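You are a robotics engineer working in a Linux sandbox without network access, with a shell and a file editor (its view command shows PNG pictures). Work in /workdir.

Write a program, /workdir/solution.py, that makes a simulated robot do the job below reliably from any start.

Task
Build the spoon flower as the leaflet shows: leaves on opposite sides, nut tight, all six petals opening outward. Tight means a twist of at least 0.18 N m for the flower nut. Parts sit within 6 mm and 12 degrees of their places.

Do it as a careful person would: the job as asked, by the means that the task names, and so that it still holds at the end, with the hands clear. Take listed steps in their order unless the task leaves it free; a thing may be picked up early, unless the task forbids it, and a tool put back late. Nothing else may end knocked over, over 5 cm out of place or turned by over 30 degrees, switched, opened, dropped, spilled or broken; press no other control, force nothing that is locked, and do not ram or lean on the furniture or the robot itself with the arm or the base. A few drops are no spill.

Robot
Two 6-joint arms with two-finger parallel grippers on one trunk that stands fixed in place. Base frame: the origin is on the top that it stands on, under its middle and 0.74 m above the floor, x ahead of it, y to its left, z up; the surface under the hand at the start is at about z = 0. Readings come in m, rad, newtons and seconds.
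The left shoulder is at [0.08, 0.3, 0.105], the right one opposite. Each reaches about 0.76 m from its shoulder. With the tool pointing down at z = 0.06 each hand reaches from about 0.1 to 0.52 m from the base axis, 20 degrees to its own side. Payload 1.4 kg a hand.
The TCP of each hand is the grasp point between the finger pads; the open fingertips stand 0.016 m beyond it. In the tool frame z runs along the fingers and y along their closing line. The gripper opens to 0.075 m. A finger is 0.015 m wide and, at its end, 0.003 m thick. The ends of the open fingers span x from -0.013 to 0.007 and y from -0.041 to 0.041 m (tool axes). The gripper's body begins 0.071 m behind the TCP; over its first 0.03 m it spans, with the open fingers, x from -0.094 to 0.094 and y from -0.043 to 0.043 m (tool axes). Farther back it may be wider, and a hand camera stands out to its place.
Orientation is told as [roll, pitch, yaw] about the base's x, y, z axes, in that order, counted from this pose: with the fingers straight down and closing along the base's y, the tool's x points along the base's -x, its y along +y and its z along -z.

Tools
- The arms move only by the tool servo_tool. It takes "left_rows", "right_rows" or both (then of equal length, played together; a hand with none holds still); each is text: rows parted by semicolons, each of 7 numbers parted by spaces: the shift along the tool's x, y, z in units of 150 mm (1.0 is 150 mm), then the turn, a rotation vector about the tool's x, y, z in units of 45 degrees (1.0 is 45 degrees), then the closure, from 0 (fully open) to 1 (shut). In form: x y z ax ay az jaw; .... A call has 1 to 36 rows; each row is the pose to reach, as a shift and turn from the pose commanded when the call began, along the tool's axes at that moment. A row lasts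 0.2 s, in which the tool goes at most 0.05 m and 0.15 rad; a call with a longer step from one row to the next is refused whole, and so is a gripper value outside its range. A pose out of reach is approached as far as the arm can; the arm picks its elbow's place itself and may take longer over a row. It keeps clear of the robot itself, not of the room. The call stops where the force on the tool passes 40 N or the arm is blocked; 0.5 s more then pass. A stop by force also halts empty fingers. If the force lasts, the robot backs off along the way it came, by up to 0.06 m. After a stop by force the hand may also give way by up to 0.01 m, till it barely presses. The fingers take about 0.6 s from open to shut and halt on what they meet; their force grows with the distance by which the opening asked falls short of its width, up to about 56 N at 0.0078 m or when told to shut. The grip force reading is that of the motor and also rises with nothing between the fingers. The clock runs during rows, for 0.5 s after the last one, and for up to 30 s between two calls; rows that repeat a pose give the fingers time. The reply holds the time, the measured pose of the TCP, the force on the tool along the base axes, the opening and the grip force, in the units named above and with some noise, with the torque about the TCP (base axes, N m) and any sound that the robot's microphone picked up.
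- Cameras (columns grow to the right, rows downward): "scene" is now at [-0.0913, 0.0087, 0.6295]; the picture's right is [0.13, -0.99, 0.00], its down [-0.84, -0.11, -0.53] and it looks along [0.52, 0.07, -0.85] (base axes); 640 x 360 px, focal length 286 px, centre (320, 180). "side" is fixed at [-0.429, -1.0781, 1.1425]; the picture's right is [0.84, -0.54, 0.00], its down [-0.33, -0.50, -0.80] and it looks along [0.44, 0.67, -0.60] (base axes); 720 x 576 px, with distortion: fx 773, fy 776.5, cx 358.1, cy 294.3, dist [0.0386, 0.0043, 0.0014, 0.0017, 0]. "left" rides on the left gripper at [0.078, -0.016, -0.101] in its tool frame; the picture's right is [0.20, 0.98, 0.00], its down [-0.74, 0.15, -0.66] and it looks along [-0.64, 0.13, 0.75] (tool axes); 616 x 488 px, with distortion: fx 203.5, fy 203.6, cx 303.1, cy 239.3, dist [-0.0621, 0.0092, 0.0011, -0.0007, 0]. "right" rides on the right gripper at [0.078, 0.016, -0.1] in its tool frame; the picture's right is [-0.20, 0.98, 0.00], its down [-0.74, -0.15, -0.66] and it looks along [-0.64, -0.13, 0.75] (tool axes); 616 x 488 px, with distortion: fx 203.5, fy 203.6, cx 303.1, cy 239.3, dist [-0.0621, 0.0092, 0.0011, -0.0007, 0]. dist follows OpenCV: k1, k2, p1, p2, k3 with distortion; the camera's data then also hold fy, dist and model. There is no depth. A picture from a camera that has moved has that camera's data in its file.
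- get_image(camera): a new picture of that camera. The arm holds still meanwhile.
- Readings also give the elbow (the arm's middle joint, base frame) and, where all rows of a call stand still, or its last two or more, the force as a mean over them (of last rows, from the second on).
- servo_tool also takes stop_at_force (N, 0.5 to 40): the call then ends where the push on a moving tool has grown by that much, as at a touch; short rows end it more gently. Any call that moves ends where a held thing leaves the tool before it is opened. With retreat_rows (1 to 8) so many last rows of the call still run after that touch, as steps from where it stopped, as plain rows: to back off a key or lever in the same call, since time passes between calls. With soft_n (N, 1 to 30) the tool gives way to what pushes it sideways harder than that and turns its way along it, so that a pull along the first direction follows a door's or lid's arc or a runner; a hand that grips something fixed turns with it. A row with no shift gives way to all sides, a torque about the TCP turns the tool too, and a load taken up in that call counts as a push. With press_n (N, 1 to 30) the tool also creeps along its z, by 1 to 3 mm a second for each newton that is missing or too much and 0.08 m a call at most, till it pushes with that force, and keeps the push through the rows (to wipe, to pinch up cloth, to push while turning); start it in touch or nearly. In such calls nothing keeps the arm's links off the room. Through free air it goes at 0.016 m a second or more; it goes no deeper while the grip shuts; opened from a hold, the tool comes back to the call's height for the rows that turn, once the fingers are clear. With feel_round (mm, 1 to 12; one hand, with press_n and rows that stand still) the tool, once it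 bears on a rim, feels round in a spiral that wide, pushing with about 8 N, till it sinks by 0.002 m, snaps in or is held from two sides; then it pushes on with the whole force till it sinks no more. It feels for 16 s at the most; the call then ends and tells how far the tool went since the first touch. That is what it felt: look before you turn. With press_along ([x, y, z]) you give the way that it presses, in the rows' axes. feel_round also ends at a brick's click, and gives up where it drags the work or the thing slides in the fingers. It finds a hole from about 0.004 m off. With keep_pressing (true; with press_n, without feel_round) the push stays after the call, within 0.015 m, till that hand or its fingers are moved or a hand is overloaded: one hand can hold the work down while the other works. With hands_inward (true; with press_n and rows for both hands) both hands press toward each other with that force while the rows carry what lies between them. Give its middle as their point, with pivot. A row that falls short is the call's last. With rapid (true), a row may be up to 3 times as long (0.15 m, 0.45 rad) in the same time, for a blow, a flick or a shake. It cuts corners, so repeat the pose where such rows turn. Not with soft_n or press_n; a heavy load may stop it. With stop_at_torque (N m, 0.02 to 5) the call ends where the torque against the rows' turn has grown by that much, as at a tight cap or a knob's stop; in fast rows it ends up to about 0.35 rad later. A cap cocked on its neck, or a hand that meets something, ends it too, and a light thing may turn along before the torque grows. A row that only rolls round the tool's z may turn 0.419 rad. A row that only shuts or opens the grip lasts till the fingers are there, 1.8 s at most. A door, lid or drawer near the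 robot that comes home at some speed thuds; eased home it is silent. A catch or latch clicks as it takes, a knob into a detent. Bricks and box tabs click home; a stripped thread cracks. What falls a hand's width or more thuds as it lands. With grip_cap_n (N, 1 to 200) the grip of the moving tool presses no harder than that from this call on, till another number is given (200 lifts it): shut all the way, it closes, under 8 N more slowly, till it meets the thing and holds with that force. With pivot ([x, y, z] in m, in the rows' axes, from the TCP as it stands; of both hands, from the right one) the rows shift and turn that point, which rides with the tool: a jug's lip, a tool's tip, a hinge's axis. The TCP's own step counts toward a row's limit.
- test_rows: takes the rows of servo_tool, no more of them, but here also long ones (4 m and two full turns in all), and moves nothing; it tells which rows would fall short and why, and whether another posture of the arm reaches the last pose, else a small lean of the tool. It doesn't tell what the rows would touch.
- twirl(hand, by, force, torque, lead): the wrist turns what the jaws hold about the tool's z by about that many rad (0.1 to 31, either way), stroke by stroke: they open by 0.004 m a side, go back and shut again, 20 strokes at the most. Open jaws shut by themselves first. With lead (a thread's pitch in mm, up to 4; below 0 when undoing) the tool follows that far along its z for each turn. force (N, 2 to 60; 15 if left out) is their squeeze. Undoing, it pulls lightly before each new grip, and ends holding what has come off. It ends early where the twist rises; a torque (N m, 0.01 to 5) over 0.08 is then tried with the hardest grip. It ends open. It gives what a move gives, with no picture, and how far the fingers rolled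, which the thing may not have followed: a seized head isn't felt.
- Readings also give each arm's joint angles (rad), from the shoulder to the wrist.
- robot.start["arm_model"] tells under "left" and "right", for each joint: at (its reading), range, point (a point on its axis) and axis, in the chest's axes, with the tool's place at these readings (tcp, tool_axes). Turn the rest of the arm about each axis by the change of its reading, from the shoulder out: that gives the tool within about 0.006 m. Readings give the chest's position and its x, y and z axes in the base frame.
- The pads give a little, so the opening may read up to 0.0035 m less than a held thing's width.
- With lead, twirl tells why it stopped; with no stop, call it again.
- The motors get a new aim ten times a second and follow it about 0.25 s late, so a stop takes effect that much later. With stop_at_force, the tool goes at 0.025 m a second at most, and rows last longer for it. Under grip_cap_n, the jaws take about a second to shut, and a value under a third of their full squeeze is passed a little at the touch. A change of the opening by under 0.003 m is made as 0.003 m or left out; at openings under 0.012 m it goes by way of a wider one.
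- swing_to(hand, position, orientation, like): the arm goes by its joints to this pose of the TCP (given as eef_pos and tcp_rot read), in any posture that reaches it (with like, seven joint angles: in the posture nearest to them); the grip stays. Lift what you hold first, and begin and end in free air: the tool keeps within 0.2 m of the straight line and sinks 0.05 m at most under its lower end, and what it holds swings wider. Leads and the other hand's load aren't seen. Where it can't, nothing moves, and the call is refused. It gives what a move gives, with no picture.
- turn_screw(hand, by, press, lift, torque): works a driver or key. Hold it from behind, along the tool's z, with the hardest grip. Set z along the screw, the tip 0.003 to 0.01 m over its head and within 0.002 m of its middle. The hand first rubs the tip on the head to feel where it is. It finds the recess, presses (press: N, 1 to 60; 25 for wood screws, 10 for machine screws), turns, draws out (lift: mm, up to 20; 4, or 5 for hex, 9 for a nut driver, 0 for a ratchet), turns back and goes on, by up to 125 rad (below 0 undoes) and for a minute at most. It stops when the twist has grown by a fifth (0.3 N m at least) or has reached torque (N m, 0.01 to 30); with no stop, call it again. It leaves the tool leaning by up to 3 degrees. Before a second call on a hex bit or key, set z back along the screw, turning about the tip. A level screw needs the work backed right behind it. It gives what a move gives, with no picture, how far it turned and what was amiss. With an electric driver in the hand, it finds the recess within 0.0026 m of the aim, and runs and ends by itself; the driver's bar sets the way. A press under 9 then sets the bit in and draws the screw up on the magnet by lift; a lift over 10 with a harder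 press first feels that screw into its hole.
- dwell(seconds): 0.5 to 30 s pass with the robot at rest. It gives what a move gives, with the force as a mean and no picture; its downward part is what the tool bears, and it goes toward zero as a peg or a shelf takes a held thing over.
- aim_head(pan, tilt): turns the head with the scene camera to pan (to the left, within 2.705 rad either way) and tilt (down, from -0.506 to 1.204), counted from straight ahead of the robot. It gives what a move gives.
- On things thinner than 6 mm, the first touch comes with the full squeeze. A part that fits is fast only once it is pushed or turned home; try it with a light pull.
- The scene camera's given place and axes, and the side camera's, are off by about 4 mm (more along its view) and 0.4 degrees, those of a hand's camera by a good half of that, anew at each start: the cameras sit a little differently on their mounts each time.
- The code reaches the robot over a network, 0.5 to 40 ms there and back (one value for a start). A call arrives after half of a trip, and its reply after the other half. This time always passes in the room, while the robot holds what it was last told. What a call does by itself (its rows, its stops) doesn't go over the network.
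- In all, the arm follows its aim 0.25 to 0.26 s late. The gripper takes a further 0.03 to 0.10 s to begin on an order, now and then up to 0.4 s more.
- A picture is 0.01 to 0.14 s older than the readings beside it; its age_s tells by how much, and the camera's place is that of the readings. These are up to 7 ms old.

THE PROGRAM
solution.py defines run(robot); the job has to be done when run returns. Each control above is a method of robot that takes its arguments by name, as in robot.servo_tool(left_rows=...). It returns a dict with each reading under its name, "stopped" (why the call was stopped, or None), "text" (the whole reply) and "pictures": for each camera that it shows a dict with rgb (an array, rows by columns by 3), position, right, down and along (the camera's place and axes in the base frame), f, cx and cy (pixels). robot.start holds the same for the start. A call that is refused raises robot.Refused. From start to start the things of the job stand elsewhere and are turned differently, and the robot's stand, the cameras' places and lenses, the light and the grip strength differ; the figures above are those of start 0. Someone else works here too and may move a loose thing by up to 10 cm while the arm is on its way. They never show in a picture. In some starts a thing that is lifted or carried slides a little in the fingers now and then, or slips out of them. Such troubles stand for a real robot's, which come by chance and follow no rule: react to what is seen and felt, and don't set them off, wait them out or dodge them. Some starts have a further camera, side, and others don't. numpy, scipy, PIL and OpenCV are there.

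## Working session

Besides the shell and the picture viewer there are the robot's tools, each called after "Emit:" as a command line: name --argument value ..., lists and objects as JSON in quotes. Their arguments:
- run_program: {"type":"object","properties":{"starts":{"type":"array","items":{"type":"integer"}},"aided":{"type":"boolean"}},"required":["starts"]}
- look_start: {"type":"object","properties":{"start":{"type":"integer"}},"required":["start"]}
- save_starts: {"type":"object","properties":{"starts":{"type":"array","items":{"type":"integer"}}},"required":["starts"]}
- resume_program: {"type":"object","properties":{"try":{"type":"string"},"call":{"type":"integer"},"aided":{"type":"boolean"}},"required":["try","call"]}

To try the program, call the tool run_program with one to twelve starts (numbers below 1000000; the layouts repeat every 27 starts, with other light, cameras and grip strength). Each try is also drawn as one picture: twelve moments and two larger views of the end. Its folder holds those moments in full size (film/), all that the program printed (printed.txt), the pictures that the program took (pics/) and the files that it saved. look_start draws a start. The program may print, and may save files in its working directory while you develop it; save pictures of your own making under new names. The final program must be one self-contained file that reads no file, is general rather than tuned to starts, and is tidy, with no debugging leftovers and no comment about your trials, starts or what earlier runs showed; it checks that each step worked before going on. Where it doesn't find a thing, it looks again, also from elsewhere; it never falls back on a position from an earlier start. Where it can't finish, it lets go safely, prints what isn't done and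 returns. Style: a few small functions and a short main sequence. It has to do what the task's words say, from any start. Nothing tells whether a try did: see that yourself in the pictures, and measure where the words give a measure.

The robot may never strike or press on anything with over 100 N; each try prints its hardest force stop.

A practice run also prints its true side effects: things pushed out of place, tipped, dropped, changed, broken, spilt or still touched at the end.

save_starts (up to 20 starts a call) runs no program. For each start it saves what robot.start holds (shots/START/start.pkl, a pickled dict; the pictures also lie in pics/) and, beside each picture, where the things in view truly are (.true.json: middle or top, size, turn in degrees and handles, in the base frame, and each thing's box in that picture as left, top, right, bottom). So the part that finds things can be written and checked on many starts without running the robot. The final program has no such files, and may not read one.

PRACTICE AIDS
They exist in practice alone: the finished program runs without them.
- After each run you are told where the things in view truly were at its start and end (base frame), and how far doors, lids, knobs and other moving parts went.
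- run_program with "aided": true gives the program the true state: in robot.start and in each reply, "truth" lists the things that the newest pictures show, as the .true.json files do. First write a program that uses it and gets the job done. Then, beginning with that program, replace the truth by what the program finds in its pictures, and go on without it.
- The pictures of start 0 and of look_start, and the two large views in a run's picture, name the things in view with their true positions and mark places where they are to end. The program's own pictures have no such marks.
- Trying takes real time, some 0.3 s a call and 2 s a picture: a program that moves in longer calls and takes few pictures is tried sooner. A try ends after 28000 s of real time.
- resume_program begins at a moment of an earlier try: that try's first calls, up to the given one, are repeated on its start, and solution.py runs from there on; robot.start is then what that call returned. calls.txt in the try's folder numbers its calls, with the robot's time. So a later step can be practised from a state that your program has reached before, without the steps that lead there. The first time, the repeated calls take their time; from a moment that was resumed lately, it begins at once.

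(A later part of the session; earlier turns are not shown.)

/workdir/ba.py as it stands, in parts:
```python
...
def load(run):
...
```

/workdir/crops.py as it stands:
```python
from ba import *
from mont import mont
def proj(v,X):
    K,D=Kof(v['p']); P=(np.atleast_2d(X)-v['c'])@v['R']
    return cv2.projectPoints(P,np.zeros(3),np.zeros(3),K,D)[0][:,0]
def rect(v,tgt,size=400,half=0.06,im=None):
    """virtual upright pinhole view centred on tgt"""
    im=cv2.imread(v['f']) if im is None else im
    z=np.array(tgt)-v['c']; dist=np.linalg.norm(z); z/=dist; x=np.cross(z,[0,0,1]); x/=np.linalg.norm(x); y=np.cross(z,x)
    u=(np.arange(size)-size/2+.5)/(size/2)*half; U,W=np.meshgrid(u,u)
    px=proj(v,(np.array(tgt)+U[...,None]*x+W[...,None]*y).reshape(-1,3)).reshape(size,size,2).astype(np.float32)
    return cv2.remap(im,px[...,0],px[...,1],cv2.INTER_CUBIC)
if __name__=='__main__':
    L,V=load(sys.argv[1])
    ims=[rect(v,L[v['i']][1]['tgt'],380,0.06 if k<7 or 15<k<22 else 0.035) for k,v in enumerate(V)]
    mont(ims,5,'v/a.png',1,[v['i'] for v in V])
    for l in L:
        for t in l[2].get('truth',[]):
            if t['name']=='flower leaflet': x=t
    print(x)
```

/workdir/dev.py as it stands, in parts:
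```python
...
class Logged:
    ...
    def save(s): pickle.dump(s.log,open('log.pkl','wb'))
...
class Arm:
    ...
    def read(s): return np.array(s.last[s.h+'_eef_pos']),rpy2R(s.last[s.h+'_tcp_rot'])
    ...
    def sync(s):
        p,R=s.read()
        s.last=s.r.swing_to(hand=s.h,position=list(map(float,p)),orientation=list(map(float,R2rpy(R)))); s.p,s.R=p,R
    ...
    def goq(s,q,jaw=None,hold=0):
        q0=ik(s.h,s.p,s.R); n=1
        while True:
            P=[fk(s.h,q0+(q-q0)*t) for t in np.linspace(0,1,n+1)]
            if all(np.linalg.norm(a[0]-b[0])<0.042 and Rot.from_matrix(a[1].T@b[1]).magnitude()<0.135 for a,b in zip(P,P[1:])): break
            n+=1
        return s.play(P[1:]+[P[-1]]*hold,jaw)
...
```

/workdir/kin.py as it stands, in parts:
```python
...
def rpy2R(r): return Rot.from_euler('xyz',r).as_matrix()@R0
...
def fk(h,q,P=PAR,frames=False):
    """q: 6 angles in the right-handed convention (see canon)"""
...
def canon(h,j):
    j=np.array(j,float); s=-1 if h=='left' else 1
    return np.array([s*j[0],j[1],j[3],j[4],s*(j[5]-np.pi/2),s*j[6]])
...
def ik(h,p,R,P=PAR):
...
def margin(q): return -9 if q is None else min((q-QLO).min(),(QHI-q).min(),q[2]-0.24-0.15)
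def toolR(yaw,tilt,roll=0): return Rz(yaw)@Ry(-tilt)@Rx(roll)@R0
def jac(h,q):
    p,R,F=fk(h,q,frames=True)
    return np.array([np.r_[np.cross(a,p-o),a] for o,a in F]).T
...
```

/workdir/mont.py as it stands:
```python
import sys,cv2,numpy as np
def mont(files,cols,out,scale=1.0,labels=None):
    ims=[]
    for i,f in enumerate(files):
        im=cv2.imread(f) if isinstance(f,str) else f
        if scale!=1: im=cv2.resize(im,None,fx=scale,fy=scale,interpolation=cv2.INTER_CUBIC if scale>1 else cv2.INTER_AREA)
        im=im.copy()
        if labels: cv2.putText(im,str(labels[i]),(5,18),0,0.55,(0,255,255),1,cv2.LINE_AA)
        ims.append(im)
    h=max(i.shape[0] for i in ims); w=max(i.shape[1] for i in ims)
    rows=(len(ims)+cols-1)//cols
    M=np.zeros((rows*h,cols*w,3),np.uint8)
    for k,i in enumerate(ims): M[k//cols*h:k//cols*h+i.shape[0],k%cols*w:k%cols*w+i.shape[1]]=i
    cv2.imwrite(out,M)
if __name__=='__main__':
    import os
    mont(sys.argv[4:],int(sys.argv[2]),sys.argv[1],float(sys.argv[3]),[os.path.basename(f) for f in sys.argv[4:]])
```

Emit:
run_program --starts '[25]'

```text
start 25: the program ran to its end; ended at 140 s after 179 calls; force stops 0; side effects: none; picture: runs/007_start25/film.png
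truly, at the start (base frame, m): stem sleeve middle [0.086, 0.112, 0.018], turned 22.0 degrees; stem sleeve middle [0.141, 0.072, 0.018], turned -142.0 degrees; stem sleeve middle [0.304, -0.023, 0.028], turned 31.0 degrees; spoon leaf middle [0.197, 0.145, 0.012], turned 96.0 degrees; spoon leaf middle [0.434, -0.151, 0.022], turned 9.0 degrees; petal holder middle [0.315, -0.252, 0.009], turned -32.0 degrees; centre disc middle [0.519, -0.215, 0.004], turned -156.0 degrees; spoon petal middle [0.496, 0.159, 0.003], turned -26.0 degrees; spoon petal middle [0.246, 0.361, 0.007], turned 100.0 degrees; spoon petal middle [0.519, 0.287, 0.004], turned 118.0 degrees; spoon petal middle [0.389, 0.23, 0.011], turned 91.0 degrees; spoon petal middle [0.431, 0.383, 0.003], turned 166.0 degrees; spoon petal middle [0.452, 0.284, 0.013], turned -15.0 degrees; flower nut middle [0.462, 0.095, 0.013], turned -166.0 degrees; spool nut middle [0.38, -0.4, 0.098], turned -90.0 degrees; petal board middle [0.37, 0.28, 0.012], turned -90.0 degrees
truly, at the end (base frame, m): stem sleeve middle [0.086, 0.112, 0.018], turned 22.0 degrees; stem sleeve middle [0.141, 0.072, 0.018], turned -142.0 degrees; stem sleeve middle [0.304, -0.023, 0.028], turned 31.0 degrees; spoon leaf middle [0.197, 0.145, 0.012], turned 96.0 degrees; spoon leaf middle [0.434, -0.151, 0.022], turned 9.0 degrees; petal holder middle [0.315, -0.252, 0.009], turned -32.0 degrees; centre disc middle [0.519, -0.215, 0.004], turned -156.0 degrees; spoon petal middle [0.496, 0.159, 0.003], turned -26.0 degrees; spoon petal middle [0.246, 0.361, 0.007], turned 100.0 degrees; spoon petal middle [0.519, 0.287, 0.004], turned 118.0 degrees; spoon petal middle [0.389, 0.23, 0.011], turned 91.0 degrees; spoon petal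 middle [0.431, 0.383, 0.003], turned 166.0 degrees; spoon petal middle [0.452, 0.284, 0.013], turned -15.0 degrees; flower nut middle [0.462, 0.095, 0.013], turned -166.0 degrees; flower stand middle [0.36, 0.095, 0.095], turned -90.0 degrees; stem parts board middle [0.363, -0.072, 0.011], turned -92.0 degrees
0.4763841092017469
0.4763841092017469
0.5947943867708261
0.6267742022137193
0.6267742022137193
0.6267742022137193
```

```bash
cd /workdir; python3 - <<'E'
import pickle,numpy as np,glob,cv2
from kin import *
from mont import mont
np.set_printoptions(precision=2,suppress=True,linewidth=200)
L=pickle.load(open('runs/007_start25/log.pkl','rb'))
S=L[4:4+25*6]
q0=ik('left',*L[3][1]['cmd'])
rd=lambda r:ik('left',r['left_eef_pos'],rpy2R(r['left_tcp_rot']))
for j in range(6):
    s=S[25*j:25*j+25]
    print(j,'cmd',np.degrees([ik('left',*l[1]['cmd'])[j]-q0[j] for l in s])) if j==0 else 0
    print(j,'rd ',np.degrees([canon('left',l[2]['left_joint angles'])[j]-q0[j] for l in s]))
for l in L[153:157]: print(l[0],np.degrees(canon('left',l[2]['left_joint angles'])-q0),l[2]['left_contact_force'],l[2]['left_wrist_torque'])
L2=pickle.load(open('runs/005_start25/log.pkl','rb'))
E=[];T=[]
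for n,k,r in L2+L:
    if n=='servo_tool' and k['h']=='left':
        q=canon('left',r['left_joint angles']); E.append(ik('left',*k['cmd'])-q); T.append(jac('left',q).T@np.r_[r['left_contact_force'],r['left_wrist_torque']])
E=np.array(E);T=np.array(T)
for j in range(6):
    c=np.polyfit(E[:,j],T[:,j],1); print('K',j,c,(T[:,j]-np.polyval(c,E[:,j])).std())
F=sorted(glob.glob('runs/007_start25/im/*'))
mont([cv2.imread(f)[::-1,::-1] for f in F[0:12:2]+[F[3],F[5]]]+[F[-1]],3,'v/a.png',1)
E
```

```text
0 cmd [ 0.   0.3  0.6  0.9  1.2  1.5  1.8  2.1  2.4  2.7  3.   2.7  2.4  2.1  1.8  1.5  1.2  0.9  0.6  0.3  0.  -0.3 -0.6 -0.9 -1.2]
0 rd  [ 0.54  0.66  0.66  0.83  0.94  1.12  1.63  1.8   2.03  2.55  2.84  2.84  2.61  2.43  2.21  2.03  1.63  1.23  1.12  0.66  0.54  0.31  0.03 -0.49 -0.77]
1 rd  [ 0.33  0.33  0.45  0.45  0.56  0.67  0.85  1.48  1.48  2.16  2.16  2.16  2.16  2.05  2.05  2.05  2.05  1.53  1.53  0.96  0.85  0.33  0.33 -0.24 -0.24]
2 rd  [-0.24 -0.18 -0.18  0.33  0.33  0.96  0.96  1.42  1.65  1.94  2.34  2.34  2.34  2.34  2.34  2.34  2.22  1.94  1.54  1.42  0.85  0.85  0.22  0.22 -0.35]
3 rd  [0.46 0.46 0.46 0.52 0.52 0.92 1.15 1.55 1.72 2.13 2.24 2.24 2.36 2.24 2.24 2.24 2.24 2.07 2.07 1.67 1.44 1.04 0.87 0.75 0.06]
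4 rd  [ 0.55  0.55  0.55  0.6   0.6   1.23  1.23  1.23  1.92  1.92  2.49  2.49  2.49  2.44  2.44  2.44  2.21  1.69  1.63  1.    0.95  0.32  0.2   0.03 -0.77]
5 rd  [ 0.09  0.21  0.21  0.21  0.61  0.73  1.13  1.18  1.58  1.99  2.1   2.1   2.1   1.99  1.99  1.99  1.81  1.53  1.18  0.9   0.61  0.32 -0.08 -0.42 -0.71]
servo_tool [-0.14 -0.13 -0.24  0.06 -0.26 -0.71] [0.6, 0.2, 0.6] [0.03, -0.01, -0.02]
dwell [-0.14 -0.13 -0.24  0.06 -0.26 -0.88] [1.1, -0.5, 0.1] [0.0, -0.03, -0.02]
dwell [-0.14 -0.13 -0.18  0.06 -0.26 -0.88] [0.6, -0.3, -0.2] [0.03, 0.0, -0.01]
dwell [-0.26 -0.13 -0.18  0.06 -0.26 -0.88] [0.5, 0.3, 0.0] [0.02, -0.04, -0.03]
K 0 [-18.62  -0.01] 0.21424501562896744
K 1 [20.81 -0.02] 0.34496026090863097
K 2 [-58.57   0.07] 0.37420104256169423
K 3 [11.63  0.04] 0.4699409436304902
K 4 [0.76 0.03] 0.11418857415358992
K 5 [-3.67 -0.  ] 0.05264512462383734
```

View /workdir/v/a.png

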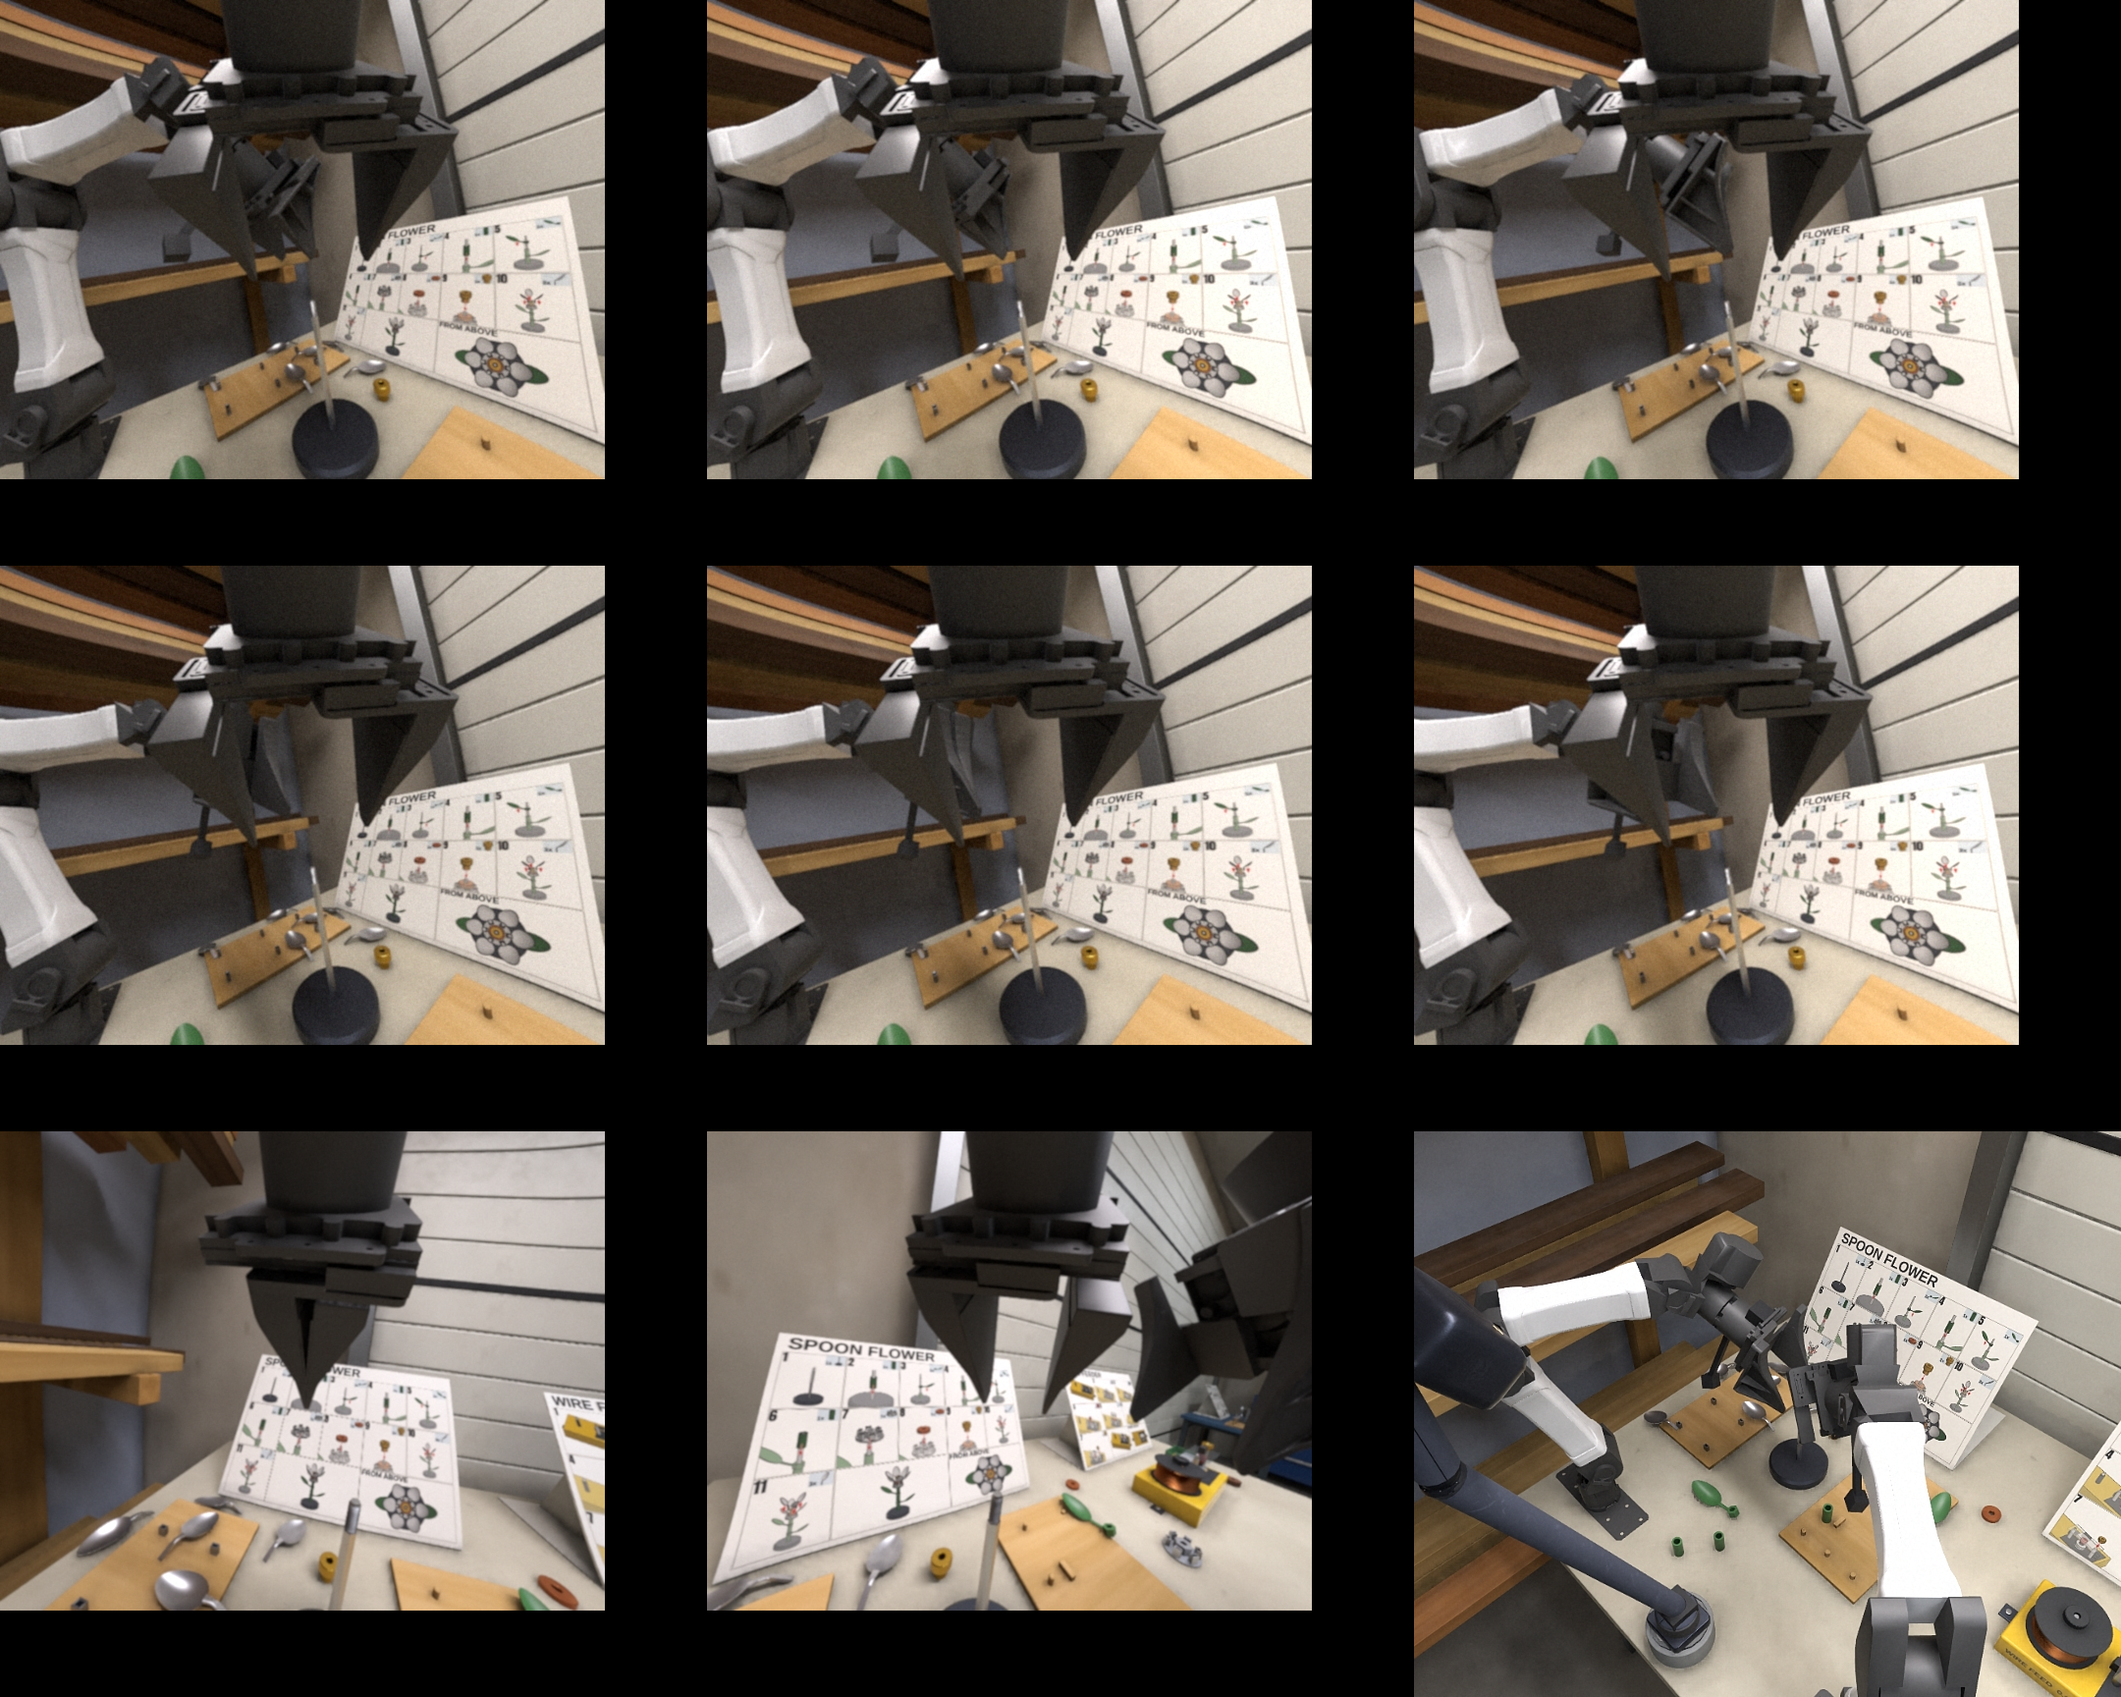

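```bash
cd /workdir; python3 - <<'E'
import pickle,numpy as np
from kin import *
np.set_printoptions(precision=2,suppress=True,linewidth=220)
L=pickle.load(open('runs/007_start25/log.pkl','rb'))
S=L[4:4+25*6]
for j in range(6):
    s=S[25*j:25*j+25]
    Q=[canon('left',l[2]['left_joint angles']) for l in s]
    e=np.array([ik('left',*l[1]['cmd'])[j]-q[j] for l,q in zip(s,Q)])
    t=np.array([(jac('left',q).T@np.r_[l[2]['left_contact_force'],l[2]['left_wrist_torque']])[j] for l,q in zip(s,Q)])
    print(j,'e',np.degrees(e)); print('  t',t,np.polyfit(e,t,1))
print(L[10][2]['text'])
E
cat > solution.py <<'E'
import sys; sys.path.insert(0,'/workdir')
from dev import *
d=np.radians
def run(robot):
    robot=Logged(robot)
    try: main(robot)
    finally: robot.save()
def main(robot):
    np.set_printoptions(precision=2,suppress=True,linewidth=220)
    L=Arm(robot,'left'); L.sync()
    q0=ik('left',[0.38,0.25,0.21],toolR(0,d(40))); L.goq(q0,hold=2)
    def play(qs): L.play([fk('left',q) for q in qs]); return np.degrees(ik('left',*L.read())-q0)
    one=np.array([1,1,-1,1,1,1.])
    for n in (1,3,6):
        print('ramp rows',n)
        for k in range(5):
            play([q0-d(1)*one,q0-d(2)*one,q0-d(2.5)*one])
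            x=0.15*k
            print(x,play([q0+d(-2.5+(3.3+x)*t)*one for t in np.arange(1,n+1)/n])*one-x)
    print('ramp then relax')
    for k in range(5):
        play([q0-d(1)*one,q0-d(2)*one,q0-d(2.5)*one]); x=0.15*k
        print(x,play([q0+d(-2.5+(3.3+x)*t)*one for t in np.arange(1,4)/3]+[q0+d(0.8+x)*one,q0+d(x)*one])*one-x)
    for amp in(1.2,1.6,2.0,2.5):
        print('pulse',amp)
        for k in range(4):
            q=ik('left',*L.read()); a=np.degrees(q-q0); s=(1 if k<2 else -1)*one
            print((play([q+d(amp)*s*[0.4,0.6,0.7,0.8,0.8,0.8],q])-a)*s)
    print('dither')
    for k in range(6):
        x=0.15*k
        print(x,play([q0+d(x)*one+d(a)*(-1)**i*one*[0.4,0.6,0.7,0.8,0.8,0.8] for i,a in enumerate(np.linspace(2.5,0.5,14))]+[q0+d(x)*one])*one-x)
E
```

```text
0 e [-0.54 -0.36 -0.06  0.07  0.26  0.38  0.17  0.3   0.37  0.15  0.16 -0.14 -0.21 -0.33 -0.41 -0.53 -0.43 -0.33 -0.52 -0.36 -0.54 -0.61 -0.63 -0.41 -0.43]
  t [ 0.19 -0.03 -0.33 -0.05 -0.3  -0.14 -0.19 -0.16 -0.13 -0.43 -0.25 -0.11  0.18  0.15  0.38  0.33  0.37  0.21  0.09  0.03  0.09  0.33  0.19  0.11  0.06] [-30.93  -0.08]
1 e [-0.33 -0.03  0.15  0.45  0.64  0.83  0.95  0.62  0.92  0.54  0.84  0.54  0.24  0.05 -0.25 -0.55 -0.85 -0.63 -0.93 -0.66 -0.85 -0.63 -0.93 -0.66 -0.96]
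  t [ 0.14  0.06  0.21 -0.52 -0.24 -0.25 -0.34 -0.43 -0.41 -0.39 -0.13 -0.12 -0.12 -0.02 -0.12 -0.05 -0.   -0.17  0.08 -0.23 -0.1  -0.13 -0.04 -0.11  0.19] [-9.64 -0.14]
2 e [ 0.24  0.48  0.78  0.57  0.87  0.54  0.84  0.68  0.75  0.76  0.66  0.36  0.06 -0.24 -0.54 -0.84 -1.02 -1.04 -0.94 -1.12 -0.85 -1.15 -0.82 -1.12 -0.85]
  t [-0.11 -0.32 -0.44 -0.72 -0.61 -0.59 -0.69 -0.39 -1.1  -1.07 -0.95 -0.04  0.73 -0.03  0.47  0.83  1.32  1.3   1.1   1.34  1.6   1.32  1.24  1.49  1.31] [-65.47   0.15]
3 e [-0.46 -0.16  0.14  0.38  0.68  0.58  0.65  0.55  0.68  0.57  0.76  0.46  0.04 -0.14 -0.44 -0.74 -1.04 -1.17 -1.47 -1.37 -1.44 -1.34 -1.47 -1.65 -1.26]
  t [-0.4   0.11  0.16 -0.03 -0.08  0.24 -0.02  0.21 -0.15  0.31  0.01 -0.1  -0.16  0.26 -0.16 -0.16  0.25 -0.02  0.18  0.05  0.13 -0.08  0.08  0.2  -0.27] [-0.1   0.02]
4 e [-0.55 -0.25  0.05  0.3   0.6   0.27  0.57  0.87  0.48  0.78  0.51  0.21 -0.09 -0.34 -0.64 -0.94 -1.01 -0.79 -1.03 -0.7  -0.95 -0.62 -0.8  -0.93 -0.43]
  t [ 0.24  0.12 -0.17 -0.05  0.07  0.02 -0.12 -0.25  0.04  0.02 -0.01 -0.08  0.01 -0.05 -0.04  0.15  0.17  0.12  0.02  0.17 -0.02  0.1   0.1  -0.08  0.01] [-5.18 -0.  ]
5 e [-0.09  0.09  0.39  0.69  0.59  0.77  0.67  0.92  0.82  0.71  0.9   0.6   0.3   0.11 -0.19 -0.49 -0.61 -0.63 -0.58 -0.6  -0.61 -0.62 -0.52 -0.48 -0.49]
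  t [ 0.01 -0.04 -0.06 -0.05 -0.05 -0.08 -0.09 -0.05 -0.02 -0.02 -0.08 -0.01 -0.07 -0.03  0.04  0.02  0.06 -0.    0.07  0.03  0.05  0.01  0.04  0.02  0.04] [-3.92 -0.01]
time_s: 8.8
left_eef_pos: [0.3811, 0.2571, 0.2096]
left_tcp_rot: [-0.005, -0.686, 0.016]
left_contact_force: [0.9, -0.6, 1.6]
left_wrist_torque: [-0.01, 0.04, -0.04]
left_finger_gap: 0.0749
left_finger_force: 0.1
left_joint angles: [0.171, -0.22, 0.0, 1.787, 0.897, 1.684, 0.147]
left_elbow: [0.0231, 0.306, 0.3629]
right_eef_pos: [0.3988, -0.2943, 0.1246]
right_tcp_rot: [0.014, 0.005, -0.003]
right_contact_force: [-0.1, 0.1, -0.1]
right_wrist_torque: [0.02, -0.02, -0.02]
right_finger_gap: 0.0749
right_finger_force: 0.1
right_joint angles: [0.009, 0.442, 0.0, 1.286, 1.419, 1.557, 0.012]
right_elbow: [0.193, -0.2992, 0.3441]
left joints allow a turn about the tool's z of: [2.269, -1.92]
chest position: [0.0002, 0.0001, 0.105]
chest axes: [[1.0, 0.0, 0.0], [0.0, 1.0, 0.0], [0.0, 0.0, 1.0]]
head pan, tilt: [0.01, 1.052]
```

Emit:
run_program --starts '[25]' --aided true

```text
start 25: the program ran to its end; ended at 88 s after 64 calls; force stops 0; side effects: none; picture: runs/008_start25/film.png
truly, at the start (base frame, m): stem sleeve middle [0.086, 0.112, 0.018], turned 22.0 degrees; stem sleeve middle [0.141, 0.072, 0.018], turned -142.0 degrees; stem sleeve middle [0.304, -0.023, 0.028], turned 31.0 degrees; spoon leaf middle [0.197, 0.145, 0.012], turned 96.0 degrees; spoon leaf middle [0.434, -0.151, 0.022], turned 9.0 degrees; petal holder middle [0.315, -0.252, 0.009], turned -32.0 degrees; centre disc middle [0.519, -0.215, 0.004], turned -156.0 degrees; spoon petal middle [0.496, 0.159, 0.003], turned -26.0 degrees; spoon petal middle [0.246, 0.361, 0.007], turned 100.0 degrees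; spoon petal middle [0.519, 0.287, 0.004], turned 118.0 degrees; spoon petal middle [0.389, 0.23, 0.011], turned 91.0 degrees; spoon petal middle [0.431, 0.383, 0.003], turned 166.0 degrees; spoon petal middle [0.452, 0.284, 0.013], turned -15.0 degrees; flower nut middle [0.462, 0.095, 0.013], turned -166.0 degrees; spool nut middle [0.38, -0.4, 0.098], turned -90.0 degrees; petal board middle [0.37, 0.28, 0.012], turned -90.0 degrees
truly, at the end (base frame, m): stem sleeve middle [0.086, 0.112, 0.018], turned 22.0 degrees; stem sleeve middle [0.141, 0.072, 0.018], turned -142.0 degrees; stem sleeve middle [0.304, -0.023, 0.028], turned 31.0 degrees; spoon leaf middle [0.197, 0.145, 0.012], turned 96.0 degrees; spoon leaf middle [0.434, -0.151, 0.022], turned 9.0 degrees; petal holder middle [0.315, -0.252, 0.009], turned -32.0 degrees; centre disc middle [0.519, -0.215, 0.004], turned -156.0 degrees; spoon petal middle [0.496, 0.159, 0.003], turned -26.0 degrees; spoon petal middle [0.246, 0.361, 0.007], turned 100.0 degrees; spoon petal middle [0.519, 0.287, 0.004], turned 118.0 degrees; spoon petal middle [0.389, 0.23, 0.011], turned 91.0 degrees; spoon petal middle [0.431, 0.383, 0.003], turned 166.0 degrees; spoon petal middle [0.452, 0.284, 0.013], turned -15.0 degrees; flower nut middle [0.462, 0.095, 0.013], turned -166.0 degrees; spool nut middle [0.38, -0.4, 0.098], turned -90.0 degrees; wire spool middle [0.38, -0.4, 0.068], turned -90.0 degrees
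ramp rows 1
0.0 [ 0.4  -0.09 -0.85 -0.68 -0.4  -0.49]
0.15 [ 0.28  0.19 -0.71 -0.58 -0.48 -0.41]
0.3 [ 0.46 -0.03 -0.72 -0.57 -0.26 -0.52]
0.44999999999999996 [ 0.47  0.05 -0.76 -0.61 -0.46 -0.53]
0.6 [ 0.32 -0.01 -0.71 -0.61 -0.45 -0.42]
ramp rows 3
0.0 [ 0.29  0.16 -0.57 -0.41 -0.12 -0.03]
0.15 [ 0.5  -0.08 -0.91 -0.51  0.31 -0.02]
0.3 [ 0.23 -0.04 -0.49 -0.23 -0.18 -0.04]
0.44999999999999996 [ 0.27  0.17 -0.42 -0.47 -0.32 -0.19]
0.6 [ 0.4   0.16 -0.61 -0.5  -0.15 -0.11]
ramp rows 6
0.0 [ 0.37  0.02 -0.68 -0.4  -0.01  0.03]
0.15 [ 0.45  0.24 -0.4  -0.31  0.17 -0.06]
0.3 [ 0.47  0.32 -0.41 -0.3   0.3   0.2 ]
0.44999999999999996 [ 0.4   0.41  0.03  0.04  0.04 -0.12]
0.6 [ 0.11  0.3  -0.43 -0.38 -0.27 -0.21]
ramp then relax
0.0 [ 0.03  0.26 -0.41 -0.21 -0.29 -0.21]
0.15 [ 0.05 -0.11 -0.71 -0.32 -0.26 -0.14]
0.3 [-0.01 -0.23 -0.77 -0.43 -0.3  -0.09]
0.44999999999999996 [-0.11  0.12 -0.58 -0.33 -0.41 -0.38]
0.6 [ 0.08  0.26 -0.35 -0.33 -0.19 -0.09]
pulse 1.2
[ 0.04 -0.05 -0.04  0.01  0.02  0.03]
[-0.07 -0.01 -0.    0.01 -0.04 -0.06]
[ 0.04 -0.01 -0.01 -0.    0.03  0.03]
[-0. -0.  0. -0. -0. -0.]
pulse 1.6
[ 0.03 -0.03 -0.03  0.04  0.19  0.16]
[-0.02  0.05  0.02  0.03  0.01  0.07]
[ 0.01 -0.   -0.   -0.01  0.04  0.19]
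[0.22 0.05 0.06 0.03 0.25 0.3 ]
pulse 2.0
[ 0.03 -0.02 -0.07 -0.08  0.24  0.16]
[0.03 0.1  0.13 0.14 0.07 0.05]
[-0.02  0.06  0.1   0.14  0.11  0.24]
[ 0.09 -0.02 -0.02 -0.02  0.16  0.21]
pulse 2.5
[ 0.11  0.21 -0.06  0.18  0.54  0.53]
[0.01 0.28 0.12 0.23 0.16 0.24]
[0.06 0.07 0.11 0.28 0.31 0.47]
[ 0.14 -0.01 -0.01  0.07  0.28  0.33]
dither
0.0 [0.07 0.75 0.09 0.31 0.15 0.02]
0.15 [ 0.06  0.5  -0.01  0.16  0.24  0.13]
0.3 [ 0.02  0.35 -0.14  0.02  0.16  0.07]
0.44999999999999996 [-0.15  0.25 -0.27 -0.04 -0.02  0.07]
0.6 [-0.04  0.11 -0.32 -0.04  0.2   0.2 ]
0.75 [-0.27  0.13 -0.28  0.    0.07  0.1 ]
```

```bash
cd /workdir
cat > solution.py <<'E'
import sys; sys.path.insert(0,'/workdir')
from dev import *
d=np.radians
def run(robot):
    robot=Logged(robot)
    try: main(robot)
    finally: robot.save()
def main(robot):
    L=Arm(robot,'left'); L.sync()
    robot.aim_head(pan=0.4,tilt=0.35)
    pic=robot.get_image(camera='scene')['pictures']['scene']; c=pic['position']; a=pic['along']; print(c,a)
    L.goq(ik('left',[0.35,0.25,0.3],toolR(0,d(60))))
    rng=np.random.default_rng(0)
    tgt=c+a*0.24
    for name,ax,jaw in(('y',1,1),('y',1,0),('x',0,0),('x',0,0.6),('z',2,0.5)):
        best=None
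        for k in range(30000):
            R=Rot.random(random_state=rng).as_matrix()
            if abs(R[:,ax]@a)<0.985: continue
            if ax==2 and R[:,2]@a>0: continue
            q=ik('left',tgt+R@[0,0,0.03],R); m=margin(q)
            if m>0.05 and (best is None or m>best[0]) and abs(q[0])<1.5: best=m,q
        print(name,best)
        if best is None: continue
        L.goq(best[1],jaw=jaw,hold=4); robot.get_image(camera='scene')
E
```

```text
(no output)
```

Emit:
run_program --starts '[25]' --aided true

```text
start 25: the program ran to its end; ended at 17 s after 12 calls; force stops 0; side effects: rack board is still touched; picture: runs/009_start25/film.png
truly, at the start (base frame, m): stem sleeve middle [0.086, 0.112, 0.018], turned 22.0 degrees; stem sleeve middle [0.141, 0.072, 0.018], turned -142.0 degrees; stem sleeve middle [0.304, -0.023, 0.028], turned 31.0 degrees; spoon leaf middle [0.197, 0.145, 0.012], turned 96.0 degrees; spoon leaf middle [0.434, -0.151, 0.022], turned 9.0 degrees; petal holder middle [0.315, -0.252, 0.009], turned -32.0 degrees; centre disc middle [0.519, -0.215, 0.004], turned -156.0 degrees; spoon petal middle [0.496, 0.159, 0.003], turned -26.0 degrees; spoon petal middle [0.246, 0.361, 0.007], turned 100.0 degrees; spoon petal middle [0.519, 0.287, 0.004], turned 118.0 degrees; spoon petal middle [0.389, 0.23, 0.011], turned 91.0 degrees; spoon petal middle [0.431, 0.383, 0.003], turned 166.0 degrees; spoon petal middle [0.452, 0.284, 0.013], turned -15.0 degrees; flower nut middle [0.462, 0.095, 0.013], turned -166.0 degrees; spool nut middle [0.38, -0.4, 0.098], turned -90.0 degrees; petal board middle [0.37, 0.28, 0.012], turned -90.0 degrees
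truly, at the end (base frame, m): stem sleeve middle [0.086, 0.112, 0.018], turned 22.0 degrees; stem sleeve middle [0.141, 0.072, 0.018], turned -142.0 degrees; stem sleeve middle [0.304, -0.023, 0.028], turned 31.0 degrees; spoon leaf middle [0.197, 0.145, 0.012], turned 96.0 degrees; spoon leaf middle [0.434, -0.151, 0.022], turned 9.0 degrees; petal holder middle [0.315, -0.252, 0.009], turned -32.0 degrees; spoon petal middle [0.496, 0.159, 0.003], turned -26.0 degrees; spoon petal middle [0.246, 0.361, 0.007], turned 100.0 degrees; spoon petal middle [0.519, 0.287, 0.004], turned 118.0 degrees; spoon petal middle [0.389, 0.23, 0.011], turned 91.0 degrees; spoon petal middle [0.431, 0.383, 0.003], turned 166.0 degrees; spoon petal middle [0.452, 0.284, 0.013], turned -15.0 degrees; flower nut middle [0.462, 0.095, 0.013], turned -166.0 degrees; spool nut middle [0.38, -0.4, 0.098], turned -90.0 degrees; wire spool middle [0.38, -0.4, 0.068], turned -90.0 degrees; roller guard middle [0.368, -0.53, 0.106], turned -90.0 degrees
[-0.0732  0.0368  0.6862] [ 0.8647  0.3665 -0.3435]
y (np.float64(0.9236231193153199), array([-1.26402469, -0.61137688,  1.32575657,  0.38241385, -0.23268663,
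       -0.31590085]))
y (np.float64(0.9101690009986683), array([-1.12341047, -0.624831  ,  1.35646141,  0.34559302, -0.02834603,
       -0.28908897]))
x (np.float64(0.5147147287163432), array([-1.28699405, -0.63470046,  2.0791632 , -1.01865916, -0.47187729,
       -1.54428527]))
x (np.float64(0.448112517422693), array([-1.30831077, -0.70986378,  2.02858908, -0.72731142, -0.50029879,
       -1.61088748]))
z None
```

```bash
cd /workdir; cat > grip_view.py <<'E'
from ba import *
from crops import proj
from mont import mont
L,V=load('runs/009_start25'); ims=[]
z=pickle.load(open('runs/005_start25/fit.pkl','rb'))[0]; x=z[7:37]
for v in V[1:]:
    r=L[v['i']-1][2]; q=canon('left',r['left_joint angles'])+x[:6]+np.radians([0,0.2,0.7,0.2,0,0]); p,R=fk('left',q)
    im=cv2.imread(v['f']); a=R.T@v['R'][:,2]; k=np.argmax(abs(a)); ax=[i for i in range(3) if i!=k]
    n=750; g=np.linspace(-0.15,0.15,n); U,W=np.meshgrid(g,g); P=np.zeros((n,n,3)); P[...,ax[0]]=U; P[...,ax[1]]=W
    if k!=2: P[...,2]-=0.1
    px=proj(v,p+P.reshape(-1,3)@R.T).reshape(n,n,2).astype(np.float32); o=cv2.remap(im,px[...,0],px[...,1],cv2.INTER_CUBIC)
    o=(255*(o/255.)**0.55).astype(np.uint8)
    for t in range(-140,150,20):
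        u=int((t+150)*2.5); cv2.line(o,(u,0),(u,n),(0,200,255) if t==0 else (160,120,60),1) ; cv2.line(o,(0,u),(n,u),(0,200,255) if t==(0 if k==2 else 100) else (160,120,60),1)
    ims.append(o[100:720,50:700]); print(k,a,R.T@(v['c']-p),r['left_finger_gap'])
mont(ims,3,'v/a.png')
E
python3 grip_view.py
```

```text
1 [-0.07843311  0.99680789  0.01490895] [ 0.00570252 -0.24516971 -0.03908929] 0.0
1 [-0.01965366  0.99768783 -0.06505939] [-0.00076948 -0.24241304 -0.01752902] 0.0746
0 [-0.99270449  0.02472224  0.11801108] [ 0.23653004 -0.00749955 -0.06113766] 0.0746
0 [-0.98884074  0.01668714  0.14803893] [ 0.23834818 -0.0194328  -0.06612751] 0.0304
```

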